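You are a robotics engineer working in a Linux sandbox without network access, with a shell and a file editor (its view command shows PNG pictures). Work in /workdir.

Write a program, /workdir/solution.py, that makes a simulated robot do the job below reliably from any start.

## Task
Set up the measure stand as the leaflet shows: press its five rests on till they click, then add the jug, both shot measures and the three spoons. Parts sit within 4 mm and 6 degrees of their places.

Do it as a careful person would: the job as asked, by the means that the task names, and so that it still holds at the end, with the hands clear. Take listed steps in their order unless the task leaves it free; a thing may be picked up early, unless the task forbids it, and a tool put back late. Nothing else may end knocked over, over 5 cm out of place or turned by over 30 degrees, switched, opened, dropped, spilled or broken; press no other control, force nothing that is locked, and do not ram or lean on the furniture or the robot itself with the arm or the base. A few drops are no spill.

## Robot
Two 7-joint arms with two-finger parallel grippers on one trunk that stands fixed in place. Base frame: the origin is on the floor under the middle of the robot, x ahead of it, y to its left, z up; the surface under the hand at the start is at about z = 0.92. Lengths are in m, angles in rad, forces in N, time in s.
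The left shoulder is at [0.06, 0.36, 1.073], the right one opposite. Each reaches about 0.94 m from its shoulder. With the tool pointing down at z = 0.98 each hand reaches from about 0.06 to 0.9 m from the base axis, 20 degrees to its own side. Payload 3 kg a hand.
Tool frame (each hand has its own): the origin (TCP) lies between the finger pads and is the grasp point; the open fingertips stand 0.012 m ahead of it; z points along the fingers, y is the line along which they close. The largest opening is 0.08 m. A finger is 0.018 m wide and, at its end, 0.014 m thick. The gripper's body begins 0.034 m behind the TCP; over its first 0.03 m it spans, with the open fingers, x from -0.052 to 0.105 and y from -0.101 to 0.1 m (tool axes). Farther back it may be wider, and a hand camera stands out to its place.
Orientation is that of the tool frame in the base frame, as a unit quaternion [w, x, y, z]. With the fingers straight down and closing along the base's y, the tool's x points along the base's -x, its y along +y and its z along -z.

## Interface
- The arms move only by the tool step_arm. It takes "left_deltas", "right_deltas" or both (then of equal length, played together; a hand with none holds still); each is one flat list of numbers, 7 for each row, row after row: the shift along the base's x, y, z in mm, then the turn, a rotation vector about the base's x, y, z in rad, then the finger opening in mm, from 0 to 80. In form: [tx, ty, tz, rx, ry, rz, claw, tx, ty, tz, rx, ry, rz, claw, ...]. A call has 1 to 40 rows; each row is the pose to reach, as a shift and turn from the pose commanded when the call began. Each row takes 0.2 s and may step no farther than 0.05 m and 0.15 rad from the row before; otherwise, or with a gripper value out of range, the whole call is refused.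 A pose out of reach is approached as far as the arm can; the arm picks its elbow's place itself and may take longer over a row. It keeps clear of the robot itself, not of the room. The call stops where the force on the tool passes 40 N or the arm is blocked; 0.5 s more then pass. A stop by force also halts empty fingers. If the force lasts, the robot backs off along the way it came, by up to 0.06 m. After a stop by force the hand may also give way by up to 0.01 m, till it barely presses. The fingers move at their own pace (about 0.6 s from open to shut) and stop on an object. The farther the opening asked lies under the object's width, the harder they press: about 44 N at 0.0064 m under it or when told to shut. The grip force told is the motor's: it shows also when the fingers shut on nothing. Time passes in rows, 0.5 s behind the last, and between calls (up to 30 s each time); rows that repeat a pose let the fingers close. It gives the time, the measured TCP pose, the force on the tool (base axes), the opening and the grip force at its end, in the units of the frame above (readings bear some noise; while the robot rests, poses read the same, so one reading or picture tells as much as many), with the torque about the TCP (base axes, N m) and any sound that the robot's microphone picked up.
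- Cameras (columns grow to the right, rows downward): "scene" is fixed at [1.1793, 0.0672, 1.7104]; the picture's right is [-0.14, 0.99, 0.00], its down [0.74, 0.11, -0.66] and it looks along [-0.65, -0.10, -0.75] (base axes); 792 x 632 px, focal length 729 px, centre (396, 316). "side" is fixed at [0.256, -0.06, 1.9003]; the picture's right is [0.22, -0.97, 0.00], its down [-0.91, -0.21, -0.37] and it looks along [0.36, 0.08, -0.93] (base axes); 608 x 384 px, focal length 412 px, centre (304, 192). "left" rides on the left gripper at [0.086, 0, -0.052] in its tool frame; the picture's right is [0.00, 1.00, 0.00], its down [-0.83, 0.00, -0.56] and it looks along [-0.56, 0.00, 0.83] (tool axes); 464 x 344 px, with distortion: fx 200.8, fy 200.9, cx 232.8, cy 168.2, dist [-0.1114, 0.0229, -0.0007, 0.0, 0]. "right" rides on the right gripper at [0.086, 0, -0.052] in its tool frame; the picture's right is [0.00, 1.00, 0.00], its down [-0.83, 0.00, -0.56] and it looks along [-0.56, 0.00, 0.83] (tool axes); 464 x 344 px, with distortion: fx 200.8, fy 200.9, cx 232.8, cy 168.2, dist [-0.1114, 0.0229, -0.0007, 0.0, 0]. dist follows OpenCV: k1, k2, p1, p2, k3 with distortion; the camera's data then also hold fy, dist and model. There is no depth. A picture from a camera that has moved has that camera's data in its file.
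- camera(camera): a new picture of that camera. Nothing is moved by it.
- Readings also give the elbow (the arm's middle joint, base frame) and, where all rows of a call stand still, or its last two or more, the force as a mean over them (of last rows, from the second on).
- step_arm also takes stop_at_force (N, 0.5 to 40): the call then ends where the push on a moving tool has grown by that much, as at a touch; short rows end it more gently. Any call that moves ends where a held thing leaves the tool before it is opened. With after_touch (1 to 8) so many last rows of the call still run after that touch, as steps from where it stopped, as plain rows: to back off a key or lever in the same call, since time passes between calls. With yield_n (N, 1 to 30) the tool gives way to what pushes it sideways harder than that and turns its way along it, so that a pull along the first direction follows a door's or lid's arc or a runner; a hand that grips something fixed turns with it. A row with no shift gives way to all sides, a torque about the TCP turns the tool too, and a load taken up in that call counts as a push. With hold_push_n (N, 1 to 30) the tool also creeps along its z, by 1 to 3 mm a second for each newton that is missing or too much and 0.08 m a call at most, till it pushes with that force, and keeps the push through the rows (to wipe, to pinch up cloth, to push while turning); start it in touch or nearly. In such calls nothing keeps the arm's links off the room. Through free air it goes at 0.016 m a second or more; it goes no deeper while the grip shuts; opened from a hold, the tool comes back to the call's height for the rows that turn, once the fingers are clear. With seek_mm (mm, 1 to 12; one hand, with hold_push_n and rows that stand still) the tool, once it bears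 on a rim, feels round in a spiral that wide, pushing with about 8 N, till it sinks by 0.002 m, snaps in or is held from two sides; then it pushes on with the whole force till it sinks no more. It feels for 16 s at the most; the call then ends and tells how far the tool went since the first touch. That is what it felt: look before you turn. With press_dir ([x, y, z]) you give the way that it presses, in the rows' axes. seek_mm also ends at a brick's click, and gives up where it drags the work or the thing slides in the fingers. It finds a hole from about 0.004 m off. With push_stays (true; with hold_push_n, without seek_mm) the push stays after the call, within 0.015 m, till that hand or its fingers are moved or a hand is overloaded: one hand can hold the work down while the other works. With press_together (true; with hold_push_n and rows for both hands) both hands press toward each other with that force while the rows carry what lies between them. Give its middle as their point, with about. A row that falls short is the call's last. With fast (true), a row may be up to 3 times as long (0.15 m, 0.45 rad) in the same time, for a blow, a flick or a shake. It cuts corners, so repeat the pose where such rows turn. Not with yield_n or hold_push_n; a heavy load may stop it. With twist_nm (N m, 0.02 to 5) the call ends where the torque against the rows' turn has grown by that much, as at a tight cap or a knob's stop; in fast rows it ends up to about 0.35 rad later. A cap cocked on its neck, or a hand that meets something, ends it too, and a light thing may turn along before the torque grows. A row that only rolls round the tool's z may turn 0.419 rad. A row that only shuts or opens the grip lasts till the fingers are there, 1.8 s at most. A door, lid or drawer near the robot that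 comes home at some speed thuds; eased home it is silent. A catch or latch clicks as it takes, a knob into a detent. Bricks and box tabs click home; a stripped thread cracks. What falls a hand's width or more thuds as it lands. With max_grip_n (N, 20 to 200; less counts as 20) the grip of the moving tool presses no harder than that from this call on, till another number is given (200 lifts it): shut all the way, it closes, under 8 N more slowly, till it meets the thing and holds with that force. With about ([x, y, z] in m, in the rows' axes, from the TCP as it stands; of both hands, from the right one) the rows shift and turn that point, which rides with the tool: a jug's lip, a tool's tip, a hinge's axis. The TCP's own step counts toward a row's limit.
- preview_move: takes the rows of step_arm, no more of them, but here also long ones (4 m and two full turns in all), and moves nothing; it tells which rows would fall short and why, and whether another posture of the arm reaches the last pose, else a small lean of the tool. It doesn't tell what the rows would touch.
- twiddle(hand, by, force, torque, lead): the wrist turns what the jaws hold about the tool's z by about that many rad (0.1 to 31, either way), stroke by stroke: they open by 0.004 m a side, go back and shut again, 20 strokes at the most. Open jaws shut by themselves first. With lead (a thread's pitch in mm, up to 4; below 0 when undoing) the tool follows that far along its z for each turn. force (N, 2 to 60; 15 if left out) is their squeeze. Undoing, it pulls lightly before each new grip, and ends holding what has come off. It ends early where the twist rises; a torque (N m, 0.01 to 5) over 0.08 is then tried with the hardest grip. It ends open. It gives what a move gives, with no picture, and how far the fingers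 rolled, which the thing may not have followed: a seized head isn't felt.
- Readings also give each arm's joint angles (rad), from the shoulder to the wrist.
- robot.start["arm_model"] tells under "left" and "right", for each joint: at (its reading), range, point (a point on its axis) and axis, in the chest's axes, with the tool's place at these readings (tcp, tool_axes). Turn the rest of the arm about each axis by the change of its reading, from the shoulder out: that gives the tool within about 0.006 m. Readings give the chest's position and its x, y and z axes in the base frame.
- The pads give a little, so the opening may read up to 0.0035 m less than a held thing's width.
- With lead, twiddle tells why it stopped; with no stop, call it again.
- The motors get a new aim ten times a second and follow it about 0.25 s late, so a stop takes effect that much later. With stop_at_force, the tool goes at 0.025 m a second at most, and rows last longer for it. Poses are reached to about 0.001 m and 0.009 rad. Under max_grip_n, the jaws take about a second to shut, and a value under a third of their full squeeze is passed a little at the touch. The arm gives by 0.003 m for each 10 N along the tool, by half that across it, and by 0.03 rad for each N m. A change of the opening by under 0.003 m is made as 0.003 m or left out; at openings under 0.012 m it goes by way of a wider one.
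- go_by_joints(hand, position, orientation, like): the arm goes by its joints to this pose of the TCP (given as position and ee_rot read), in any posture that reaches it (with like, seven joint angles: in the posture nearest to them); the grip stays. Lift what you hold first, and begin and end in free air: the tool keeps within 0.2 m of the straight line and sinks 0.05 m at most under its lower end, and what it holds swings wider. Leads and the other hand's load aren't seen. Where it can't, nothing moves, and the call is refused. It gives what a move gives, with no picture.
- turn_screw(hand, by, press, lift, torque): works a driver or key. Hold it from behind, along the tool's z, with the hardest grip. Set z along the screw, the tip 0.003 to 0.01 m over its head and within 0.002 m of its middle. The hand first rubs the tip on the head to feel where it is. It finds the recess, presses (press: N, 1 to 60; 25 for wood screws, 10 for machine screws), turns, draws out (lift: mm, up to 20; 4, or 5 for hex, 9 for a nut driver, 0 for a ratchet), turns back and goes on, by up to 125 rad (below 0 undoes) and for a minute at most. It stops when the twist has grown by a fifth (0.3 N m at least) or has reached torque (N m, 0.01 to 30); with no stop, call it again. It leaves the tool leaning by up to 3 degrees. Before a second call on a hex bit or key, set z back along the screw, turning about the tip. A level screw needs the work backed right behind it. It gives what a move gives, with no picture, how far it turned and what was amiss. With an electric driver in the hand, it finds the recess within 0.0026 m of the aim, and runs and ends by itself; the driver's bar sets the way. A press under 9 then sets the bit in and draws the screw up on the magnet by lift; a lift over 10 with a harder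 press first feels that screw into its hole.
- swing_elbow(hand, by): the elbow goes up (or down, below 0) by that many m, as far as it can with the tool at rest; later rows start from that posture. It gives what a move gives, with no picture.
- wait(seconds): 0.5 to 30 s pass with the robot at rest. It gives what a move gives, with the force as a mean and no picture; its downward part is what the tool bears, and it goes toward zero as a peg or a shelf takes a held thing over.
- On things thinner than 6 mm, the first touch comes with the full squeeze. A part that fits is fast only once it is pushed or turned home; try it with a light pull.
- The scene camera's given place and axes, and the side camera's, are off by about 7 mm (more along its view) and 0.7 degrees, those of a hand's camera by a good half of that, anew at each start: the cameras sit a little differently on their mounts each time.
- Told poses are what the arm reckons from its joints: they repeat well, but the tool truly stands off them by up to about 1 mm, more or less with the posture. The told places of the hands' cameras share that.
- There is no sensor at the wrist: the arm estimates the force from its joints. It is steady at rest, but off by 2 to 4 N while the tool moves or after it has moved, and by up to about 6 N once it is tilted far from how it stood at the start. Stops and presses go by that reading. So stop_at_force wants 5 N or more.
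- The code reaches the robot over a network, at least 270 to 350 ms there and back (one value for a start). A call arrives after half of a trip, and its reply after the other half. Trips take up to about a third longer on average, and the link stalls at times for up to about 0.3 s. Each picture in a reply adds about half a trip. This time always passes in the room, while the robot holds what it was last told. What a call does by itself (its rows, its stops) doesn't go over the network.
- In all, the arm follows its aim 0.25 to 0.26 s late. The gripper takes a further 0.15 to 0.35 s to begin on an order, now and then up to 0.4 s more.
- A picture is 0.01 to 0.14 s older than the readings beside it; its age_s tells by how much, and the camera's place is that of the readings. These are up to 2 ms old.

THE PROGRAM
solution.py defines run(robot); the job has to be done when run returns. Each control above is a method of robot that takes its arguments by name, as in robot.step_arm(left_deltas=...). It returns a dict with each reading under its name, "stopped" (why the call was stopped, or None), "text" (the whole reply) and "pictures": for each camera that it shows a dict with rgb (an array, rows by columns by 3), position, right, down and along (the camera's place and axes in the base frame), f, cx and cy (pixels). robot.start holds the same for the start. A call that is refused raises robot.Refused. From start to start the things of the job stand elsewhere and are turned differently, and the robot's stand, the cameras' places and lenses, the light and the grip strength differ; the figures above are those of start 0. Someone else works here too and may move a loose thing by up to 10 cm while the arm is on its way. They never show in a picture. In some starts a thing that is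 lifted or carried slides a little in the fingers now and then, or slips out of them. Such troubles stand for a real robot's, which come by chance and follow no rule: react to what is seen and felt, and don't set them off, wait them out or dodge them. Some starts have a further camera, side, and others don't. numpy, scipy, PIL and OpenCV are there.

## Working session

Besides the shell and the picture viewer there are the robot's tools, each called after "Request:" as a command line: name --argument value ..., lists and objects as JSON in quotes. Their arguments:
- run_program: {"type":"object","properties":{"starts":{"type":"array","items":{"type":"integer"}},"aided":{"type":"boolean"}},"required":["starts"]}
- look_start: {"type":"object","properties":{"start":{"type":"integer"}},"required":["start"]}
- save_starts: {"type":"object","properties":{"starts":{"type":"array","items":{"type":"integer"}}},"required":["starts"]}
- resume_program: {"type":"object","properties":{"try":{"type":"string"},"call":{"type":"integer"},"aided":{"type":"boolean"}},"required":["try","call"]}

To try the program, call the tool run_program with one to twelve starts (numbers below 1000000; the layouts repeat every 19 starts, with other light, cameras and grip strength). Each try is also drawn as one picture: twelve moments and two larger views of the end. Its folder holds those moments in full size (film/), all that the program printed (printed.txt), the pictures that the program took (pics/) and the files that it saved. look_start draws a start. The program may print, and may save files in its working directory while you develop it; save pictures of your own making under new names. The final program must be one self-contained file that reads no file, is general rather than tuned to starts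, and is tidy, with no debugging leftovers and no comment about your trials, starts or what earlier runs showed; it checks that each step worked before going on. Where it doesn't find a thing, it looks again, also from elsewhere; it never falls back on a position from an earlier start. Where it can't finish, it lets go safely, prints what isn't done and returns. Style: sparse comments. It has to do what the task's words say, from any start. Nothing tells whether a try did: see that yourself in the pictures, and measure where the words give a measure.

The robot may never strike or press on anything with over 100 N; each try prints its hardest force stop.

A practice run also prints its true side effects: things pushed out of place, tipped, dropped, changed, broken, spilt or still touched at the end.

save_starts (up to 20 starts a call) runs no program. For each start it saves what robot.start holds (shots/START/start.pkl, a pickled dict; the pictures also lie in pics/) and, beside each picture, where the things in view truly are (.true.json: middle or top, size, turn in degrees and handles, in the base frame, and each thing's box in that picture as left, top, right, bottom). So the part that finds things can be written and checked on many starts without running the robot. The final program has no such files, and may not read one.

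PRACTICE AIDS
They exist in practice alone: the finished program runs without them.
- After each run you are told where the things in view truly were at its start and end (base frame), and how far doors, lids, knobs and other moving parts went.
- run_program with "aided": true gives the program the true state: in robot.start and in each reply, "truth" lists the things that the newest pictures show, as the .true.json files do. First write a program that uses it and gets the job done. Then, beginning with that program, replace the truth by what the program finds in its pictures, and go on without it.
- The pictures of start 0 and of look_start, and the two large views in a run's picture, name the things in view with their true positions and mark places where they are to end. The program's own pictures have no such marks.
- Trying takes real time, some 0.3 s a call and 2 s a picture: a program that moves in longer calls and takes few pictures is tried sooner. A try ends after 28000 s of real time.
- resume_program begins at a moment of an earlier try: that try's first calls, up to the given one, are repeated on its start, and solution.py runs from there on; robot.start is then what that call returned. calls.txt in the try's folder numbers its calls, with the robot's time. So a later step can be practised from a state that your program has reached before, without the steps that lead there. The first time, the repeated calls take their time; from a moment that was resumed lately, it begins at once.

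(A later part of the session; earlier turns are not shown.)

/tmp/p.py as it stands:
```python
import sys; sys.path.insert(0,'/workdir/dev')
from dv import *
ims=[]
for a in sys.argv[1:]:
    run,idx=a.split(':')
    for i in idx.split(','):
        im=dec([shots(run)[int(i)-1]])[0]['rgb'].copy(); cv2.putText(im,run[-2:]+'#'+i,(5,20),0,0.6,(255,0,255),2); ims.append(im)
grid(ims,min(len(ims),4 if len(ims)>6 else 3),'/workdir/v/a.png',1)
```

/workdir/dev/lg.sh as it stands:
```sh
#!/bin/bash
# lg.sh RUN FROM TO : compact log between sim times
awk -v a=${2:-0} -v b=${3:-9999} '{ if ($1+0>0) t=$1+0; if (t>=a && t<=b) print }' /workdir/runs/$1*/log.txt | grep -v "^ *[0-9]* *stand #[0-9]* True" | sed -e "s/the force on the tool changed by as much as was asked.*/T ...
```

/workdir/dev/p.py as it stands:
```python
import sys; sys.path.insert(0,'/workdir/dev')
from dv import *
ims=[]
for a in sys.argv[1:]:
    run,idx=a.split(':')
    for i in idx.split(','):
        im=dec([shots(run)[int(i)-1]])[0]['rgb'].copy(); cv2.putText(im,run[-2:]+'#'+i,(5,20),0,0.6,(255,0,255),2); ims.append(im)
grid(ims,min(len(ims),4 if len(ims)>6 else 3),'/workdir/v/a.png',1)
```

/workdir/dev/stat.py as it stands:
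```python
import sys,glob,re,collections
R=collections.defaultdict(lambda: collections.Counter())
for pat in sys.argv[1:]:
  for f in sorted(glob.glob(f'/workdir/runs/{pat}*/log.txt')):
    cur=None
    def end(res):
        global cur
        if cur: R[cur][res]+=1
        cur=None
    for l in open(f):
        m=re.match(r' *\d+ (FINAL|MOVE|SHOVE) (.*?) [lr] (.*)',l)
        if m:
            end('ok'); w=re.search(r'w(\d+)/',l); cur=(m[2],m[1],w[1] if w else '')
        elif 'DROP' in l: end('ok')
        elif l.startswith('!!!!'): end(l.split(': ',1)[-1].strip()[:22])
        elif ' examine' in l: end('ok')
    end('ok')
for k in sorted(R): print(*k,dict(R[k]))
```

View /workdir/v/a.png

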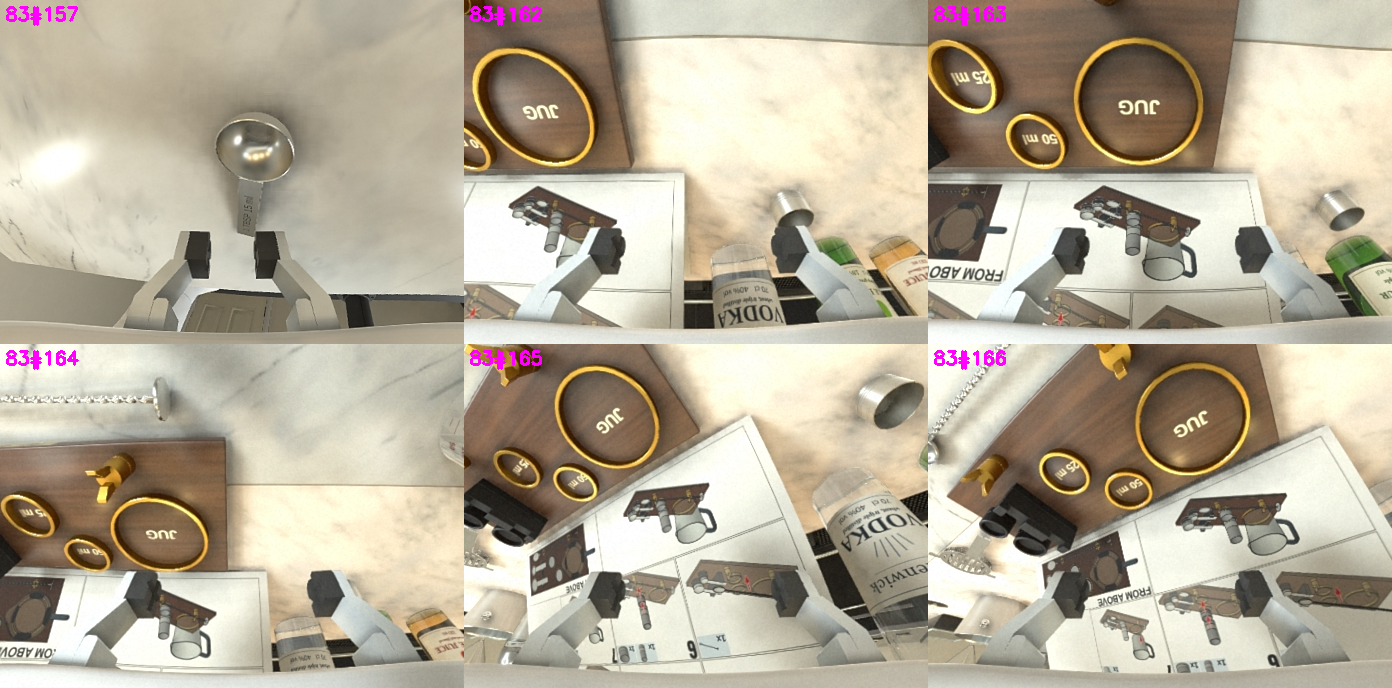

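```bash
cd /workdir; W=140 dev/lg.sh 019_start83 100 736 | grep -v "search #\|stand #\|TOUCH\|LOSE\|MISSING\|SENSE" | head -50; python3 dev/stat.py 013 015 016 019 | grep "FINAL\|fork"; awk '$2>=596 && $2<=605' runs/019_start88/calls.txt; python3 dev/p.py 019_start83:158,159,160,161
```

```text
 160 ex fork rest r #29 0.86 (-173.7 -33.9 8.3 y-3.8 t0.3) err[1, 1, 0] ty-93.0 tt0 
 160 FINAL fork rest r c0.7 (-173.8 -33.7 47.2 y-3.8 t0.3) -> (-52.0 90.0 52.9 y0.0 t0.0) w6/18 r0
 179     . r {} (-105.7 35.6 77.4 y-1.4 t0.5) F [-0.5, -0.4, 0.4] the held thing left the tool; the commanded pose is now the measured o  
 179 FELL fork rest (-105.6 35.3 38.5 y-1.4 t0.5)
!!!! The fork rest: it slipped out of the fingers
 224 ex? fork rest r #37 0.81 (-131.1 -5.9 7.9 y178.5 t64.4) err[1, 0, 0] ty-92.0 tt64 
 224 MOVE fork rest r c3.5 (-111.3 -6.9 26.1 y-3.0 t36.0) -> (-307.3 80.4 26.8 y-3.0 t24.4) w17/29 r4
 268 ex fork rest r #42 0.87 (-302.2 80.3 0.6 y-3.9 t0.1) err[0, 1, 0] ty-93.0 tt0 
 268 FINAL fork rest r c0.7 (-302.2 80.3 39.5 y176.1 t0.1) -> (-52.0 90.0 52.9 y0.0 t0.0) w6/18 r0
 306     . r {hp: 30} (-51.7 89.6 53.0 y-0.2 t0.6) F [-8.1, -5.5, 29.2]  snap 
 307   pressed [ 0.3 -0.5  0.1] 3.7
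 318 ex fork rest r #47 0.78 (-134.6 31.4 8.9 y-136.2 t89.8) err[1, 0, 0] ty54.0 tt90 
 318 SHOVE fork rest r (-144.2 40.5 21.6 y-29.9 t0.0) [10. 17.]
 360 ex fork rest l #51 0.75 (-124.8 47.3 8.4 y-16.8 t91.7) err[0, -1, -1] ty-120.0 tt90 
 360 MOVE fork rest l c6.1 (-144.0 58.1 17.2 y-29.4 t20.0) -> (-302.7 141.5 20.5 y-29.4 t20.0) w17/23 r2
 402 ex fork rest l #56 0.82 (-288.3 126.9 8.5 y-113.2 t89.6) err[0, 0, 0] ty-122.0 tt90 
 402 MOVE fork rest l c5.2 (-307.0 138.5 17.3 y-31.9 t31.0) -> (-308.0 142.4 23.2 y163.1 t54.6) w17/29 r4
 426     . l {} (-307.5 140.1 49.4 y-126.3 t18.2) F [0.3, 0.7, 2.8] the held thing left the tool; the commanded pose is now the measured o  
 426 FELL fork rest (-312.1 133.9 27.0 y152.3 t40.4)
!!!! The fork rest: it slipped out of the fingers
 471 ex? fork rest l #64 0.84 (-310.1 248.0 8.3 y-123.9 t89.3) err[1, 0, 0] ty-96.0 tt90 
 471 MOVE fork rest l c0.8 (-302.2 247.1 14.1 y-6.3 t0.0) -> (-281.7 250.8 14.2 y-81.3 t0.0) w17/29 r1
 522 ex fork rest r #69 0.83 (-282.0 261.3 8.5 y161.6 t89.5) err[1, 2, 0] ty-171.0 tt90 
 522 MOVE fork rest r c4.8 (-278.7 239.5 17.3 y98.7 t31.0) -> (-272.2 237.0 23.2 y-21.3 t54.4) w17/29 r4
 551     . r {} (-273.9 238.8 49.3 y6.1 t34.7) F [0.0, -0.2, -0.1] the held thing left the tool; the commanded pose is now the measured o  
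 551 FELL fork rest (-272.9 238.8 25.6 y69.2 t23.7)
!!!! The fork rest: it slipped out of the fingers
 586 ex? fork rest l #77 0.84 (-292.6 250.9 8.5 y-61.9 t89.4) err[0, 0, 0] ty-71.0 tt90 
 586 MOVE fork rest l c0.6 (-313.4 243.7 14.5 y-161.0 t0.0) -> (-302.9 219.0 14.3 y-161.0 t0.0) w17/29 r1
 632 ex fork rest l #82 0.84 (-281.6 226.5 8.3 y-60.7 t89.3) err[1, 0, 0] ty-70.0 tt90 
 632 MOVE fork rest l c4.5 (-302.3 219.1 17.2 y19.8 t31.0) -> (-291.8 218.5 23.2 y-10.2 t54.3) w17/29 r4
 655     . l {} (-299.8 218.6 46.3 y12.1 t9.1) F [-2.0, 0.8, 1.8] the held thing left the tool; the commanded pose is now the measured o  
 655 FELL fork rest (-283.0 222.2 29.8 y-68.2 t67.4)
!!!! The fork rest: it slipped out of the fingers
 681 ex? fork rest l #90 0.81 (-279.4 225.2 8.5 y-66.4 t89.2) err[0, 0, 0] ty-75.0 tt90 
 681 MOVE fork rest l c4.5 (-300.6 219.3 17.4 y15.5 t31.0) -> (-291.9 217.9 23.3 y-14.5 t54.2) w17/29 r4
 736 ex fork rest r #95 0.85 (-298.5 221.3 0.1 y85.7 t0.5) err[0, 1, 0] ty174.0 tt0 
 736 FINAL fork rest r c0.7 (-298.6 221.0 39.0 y85.7 t0.5) -> (-52.0 -60.0 52.9 y0.0 t0.0) w6/18 r0
bar spoon FINAL 4 {'ok': 40, 'the fingers met someth': 1, '!!!! an)': 1, 'it is not where it was': 1}
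double measure FINAL 37 {'ok': 25, 'it slipped out of the ': 1}
fork rest FINAL 6 {'ok': 91, 'stopped in row 1 (righ': 1, 'it slipped out of the ': 2}
fork rest MOVE 17 {'it is not where it was': 3, 'ok': 91, 'it slid in the fingers': 2, 'the fingers met someth': 3, 'the fingers missed it': 1, 'it slipped out of the ': 8}
fork rest MOVE 38 {'ok': 5, 'the fingers missed it': 5, 'it slipped out of the ': 1}
fork rest SHOVE  {'it is not where it was': 19, 'ok': 17}
handle rest FINAL 14 {'ok': 42, 'it slipped out of the ': 2}
jug FINAL 2 {'ok': 32, 'it slipped out of the ': 2, 'it slid in the fingers': 1}
large cup FINAL 43 {'the right arm fell sho': 1, 'ok': 42, 'it did not click': 3, 'it slipped out of the ': 2, 'it slid in the fingers': 2}
single measure FINAL 37 {'ok': 28, 'step_arm was refused: ': 3, 'it is not where it was': 1, 'it slid in the fingers': 1, 'it slipped out of the ': 1}
small cup FINAL 33 {'ok': 43, 'it did not click': 1, 'it slid in the fingers': 1}
tablespoon FINAL 15 {'stopped in row 19 (rig': 1, 'ok': 33, 'it slipped out of the ': 4, 'the fingers missed it': 1}
teaspoon FINAL 15 {'ok': 29, 'stopped in row 5 (righ': 1, 'it is not where it was': 1}
teaspoon MOVE 15 {'ok': 35, 'it slid in the fingers': 6, 'the fork rest will not': 1, 'the fingers met someth': 2}
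335 597.3 s step_arm
336 600.2 s step_arm
337 601.5 s step_arm
338 602.6 s step_arm
339 604.5 s step_arm
```

View /workdir/v/a.png

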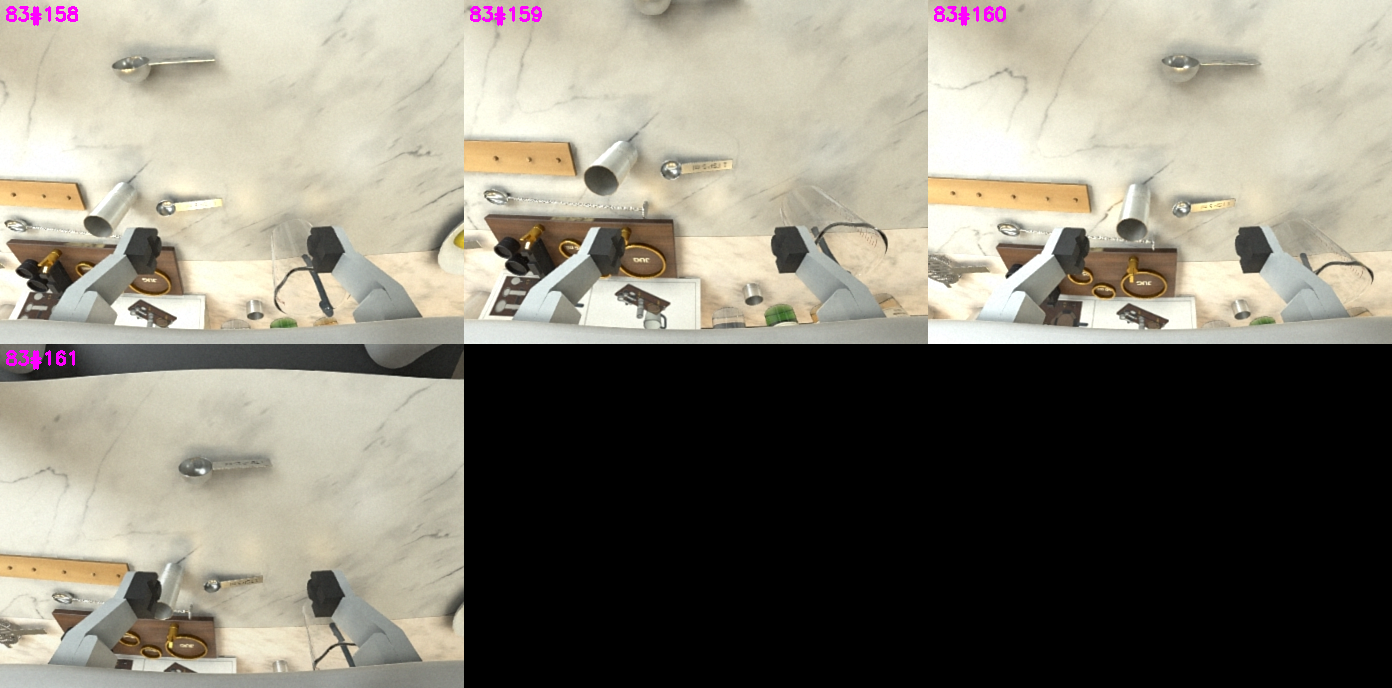

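```bash
cd /workdir; cat > dev/brief.sh <<'E'
#!/bin/bash
# brief.sh RUN from to
W=200 /workdir/dev/lg.sh $1 $2 $3 | grep -v "search #\|stand #\|TOUCH\|LOSE\|MISSING\|SENSE\|tumbled\|pressed\|snap\|^ *[0-9]* *->" | sed -e 's/\([0-9]\)\.[0-9]\([ )]\)/\1\2/g; s/tablespoon/tbsp/; s/teaspoon/tsp/; s/ measure//; s/ ty[-0-9]*//; s/the held thing left.*/LEFT/' | cut -c1-${WW:-120}
E
chmod +x dev/brief.sh; dev/brief.sh 019_start80 1000 2100 | head -75
```

```text
1051 ex tsp r #135 0.77 (-171 5 20 y-119 t177) err[0, 0, -3] tt177 
1051 MOVE tsp r c5 (-171 5 20 y131 t2) -> (-170 6 19 y130 t0) w28/39 r0
1102 ex tsp r #140 0.80 (-170 5 20 y-119 t176) err[0, -1, -3] tt177 
1102 MOVE tsp r c5 (-170 5 20 y130 t3) -> (-170 6 19 y130 t0) w28/39 r0
1157 ex tsp r #145 0.77 (-171 5 20 y-120 t176) err[0, 0, -2] tt177 
1157 MOVE tsp r c5 (-171 5 20 y130 t3) -> (-170 6 19 y130 t0) w28/39 r0
1202     . r {sf: 6} (-169 5 20 y129 t0) F [-2.0, 0.0, 0.1] the force on the tool passed its limit at 40 N (the readings
1217 ex tsp r #150 0.76 (-171 6 20 y-122 t177) err[1, 0, -1] tt177 
1217 MOVE tsp r c5 (-171 6 20 y128 t2) -> (-170 6 19 y130 t0) w28/39 r0
1273 ex tsp r #155 0.76 (-170 7 20 y-120 t176) err[0, 0, -2] tt175 
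1273 MOVE tsp r c5 (-170 7 20 y130 t3) -> (-170 6 19 y130 t0) w28/39 r0
1327 ex tsp r #160 0.78 (-171 5 21 y-120 t175) err[0, 0, -2] tt175 
1327 MOVE tsp r c6 (-171 5 20 y130 t4) -> (-170 6 19 y130 t0) w28/34 r0
1384 ex tsp r #165 0.79 (-171 5 21 y-120 t175) err[0, 0, -2] tt175 
1384 MOVE tsp r c6 (-171 5 20 y130 t4) -> (-170 6 19 y130 t0) w28/34 r0
1437 ex tsp r #170 0.76 (-171 7 20 y-120 t177) err[0, 0, -2] tt175 
1437 MOVE tsp r c5 (-171 7 20 y130 t2) -> (-170 6 19 y130 t0) w28/39 r0
1491 ex tsp r #175 0.78 (-170 5 21 y-120 t175) err[0, 0, -2] tt175 
1491 MOVE tsp r c6 (-170 5 20 y130 t4) -> (-170 6 19 y130 t0) w28/34 r0
1543 ex tsp r #180 0.79 (-171 5 21 y-120 t175) err[0, 0, -2] tt175 
1543 MOVE tsp r c6 (-171 5 20 y129 t4) -> (-170 6 19 y130 t0) w28/34 r0
1597 ex tsp r #185 0.81 (-171 5 21 y-120 t175) err[0, 0, -3] tt175 
1597 MOVE tsp r c7 (-171 5 21 y130 t5) -> (-170 6 19 y130 t0) w28/39 r0
1639   down [0 0 2.7]
1653 ex tsp r #190 0.76 (-170 6 20 y-119 t177) err[0, 0, -2] tt175 
1653 MOVE tsp r c25 (-228 37 14 y151 t36) -> (-295 191 81 y121 t67) w15/27 r88
1697 ex tsp r #195 0.64 (-305 205 8 y-119 t74) err[0, 0, 0] tt74 
1697 MOVE tsp r c5 (-277 177 19 y154 t10) -> (-298 196 26 y116 t28) w1/24 r44
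1740 ex tsp r #200 0.77 (-295 239 1 y-171 t10) err[-1, 0, 0] tt9 
1740 FINAL tsp r c4 (-290 205 14 y98 t2) -> (-9 -104 49 y-90 t12) w15/23 r0
1786 ex tsp r #205 0.79 (-9 -136 31 y-0 t1) err[0, 0, 0] tt0 astray 1 1.8
1796 ex bar spoon r #208 0.71 (-102 -11 9 y0 t1) err[0, 1, -3] tt0 
1796 FINAL bar spoon r c1 (-102 -6 14 y90 t1) -> (-52 4 45 y90 t0) w4/18 r0
1838 ex bar spoon r #213 0.75 (-52 -1 40 y-0 t0) err[0, 1, -3] tt1 astray 0 0.2
1857 ex single l #216 0.65 (59 257 0 y1 t0) err[-81, -3, 1] tt0 
1857 FINAL single l c1 (59 257 25 y-56 t11) -> (-8 -12 38 y-43 t12) w37/50 r0
1861   hover #217 GONE 0.12 err[-81, -3, 1] tt0
!!!! The single: it is not where it was
1869 ex single l #220 0.12 None  
1889 ex? single l #227 0.78 (139 262 0 y1 t0) err[0, 2, 1] tt0 
1903 ex jug l #230 0.75 (-70 416 0 y-48 t0) err[-5, -3, 1] tt0 
1903 MOVE jug l c0 (-25 420 96 y-87 t6) -> (-227 271 97 y-87 t5) w2/20 r1
1932   held #232 gap 3 0.58/0.47 err[-5, -3, 2] tt2 
1942   PREVIEW left (140 262 27 y-43 t34) 7 ['left hand would fall short: row 6, 7 (row 6: joint 4 at its end (1 is at t
!!!! The single: the left arm cannot go that way
!!!! The single: there is no room to take hold of it
1957 ex single l #235 0.77 (139 262 0 y-0 t0) err[0, 2, 1] tt0 
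1957   PREVIEW left (140 262 27 y-41 t29) 6 ['left hand would fall short: row 4 (row 4: the arm is stretched; short by 0
!!!! The single: the left arm cannot go that way
!!!! The single: there is no room to take hold of it
1971 ex single l #238 0.79 (139 262 1 y0 t0) err[-1, 2, 1] tt0 
1971 MOVE single l c4 (139 262 27 y-43 t34) -> (-299 100 26 y-13 t34) w37/48 r1
1979   hover #239  0.00 err[-1, 2, 1] tt0
2047 ex single r #243 0.81 (-300 99 -0 y29 t0) err[0, 0, 0] tt0 
2047 FINAL single r c0 (-300 99 22 y96 t0) -> (-8 -12 37 y37 t0) w37/50 r0
2091 ex single r #248 0.80 (-7 -12 15 y-29 t0) err[-1, 0, 0] tt0 astray 0 0.2
```

```bash
cd /workdir && wc -l src/*.py && cat build.sh dev/exp.sh
```

```text
  119 src/a_geom.py
  143 src/b_shapes.py
  212 src/c_vision.py
  120 src/d_find.py
  165 src/e_arm.py
  110 src/f_space.py
  400 src/g_parts.py
  207 src/h_plan.py
  275 src/i_bench.py
  307 src/j_job.py
 2058 total
#!/bin/bash
cd /workdir; cat src/[a-z]_*.py > solution.py; cp solution.py dev/sol.py
#!/bin/bash
cd /workdir; ./build.sh; cat dev/dbg.py $1 >> solution.py
```

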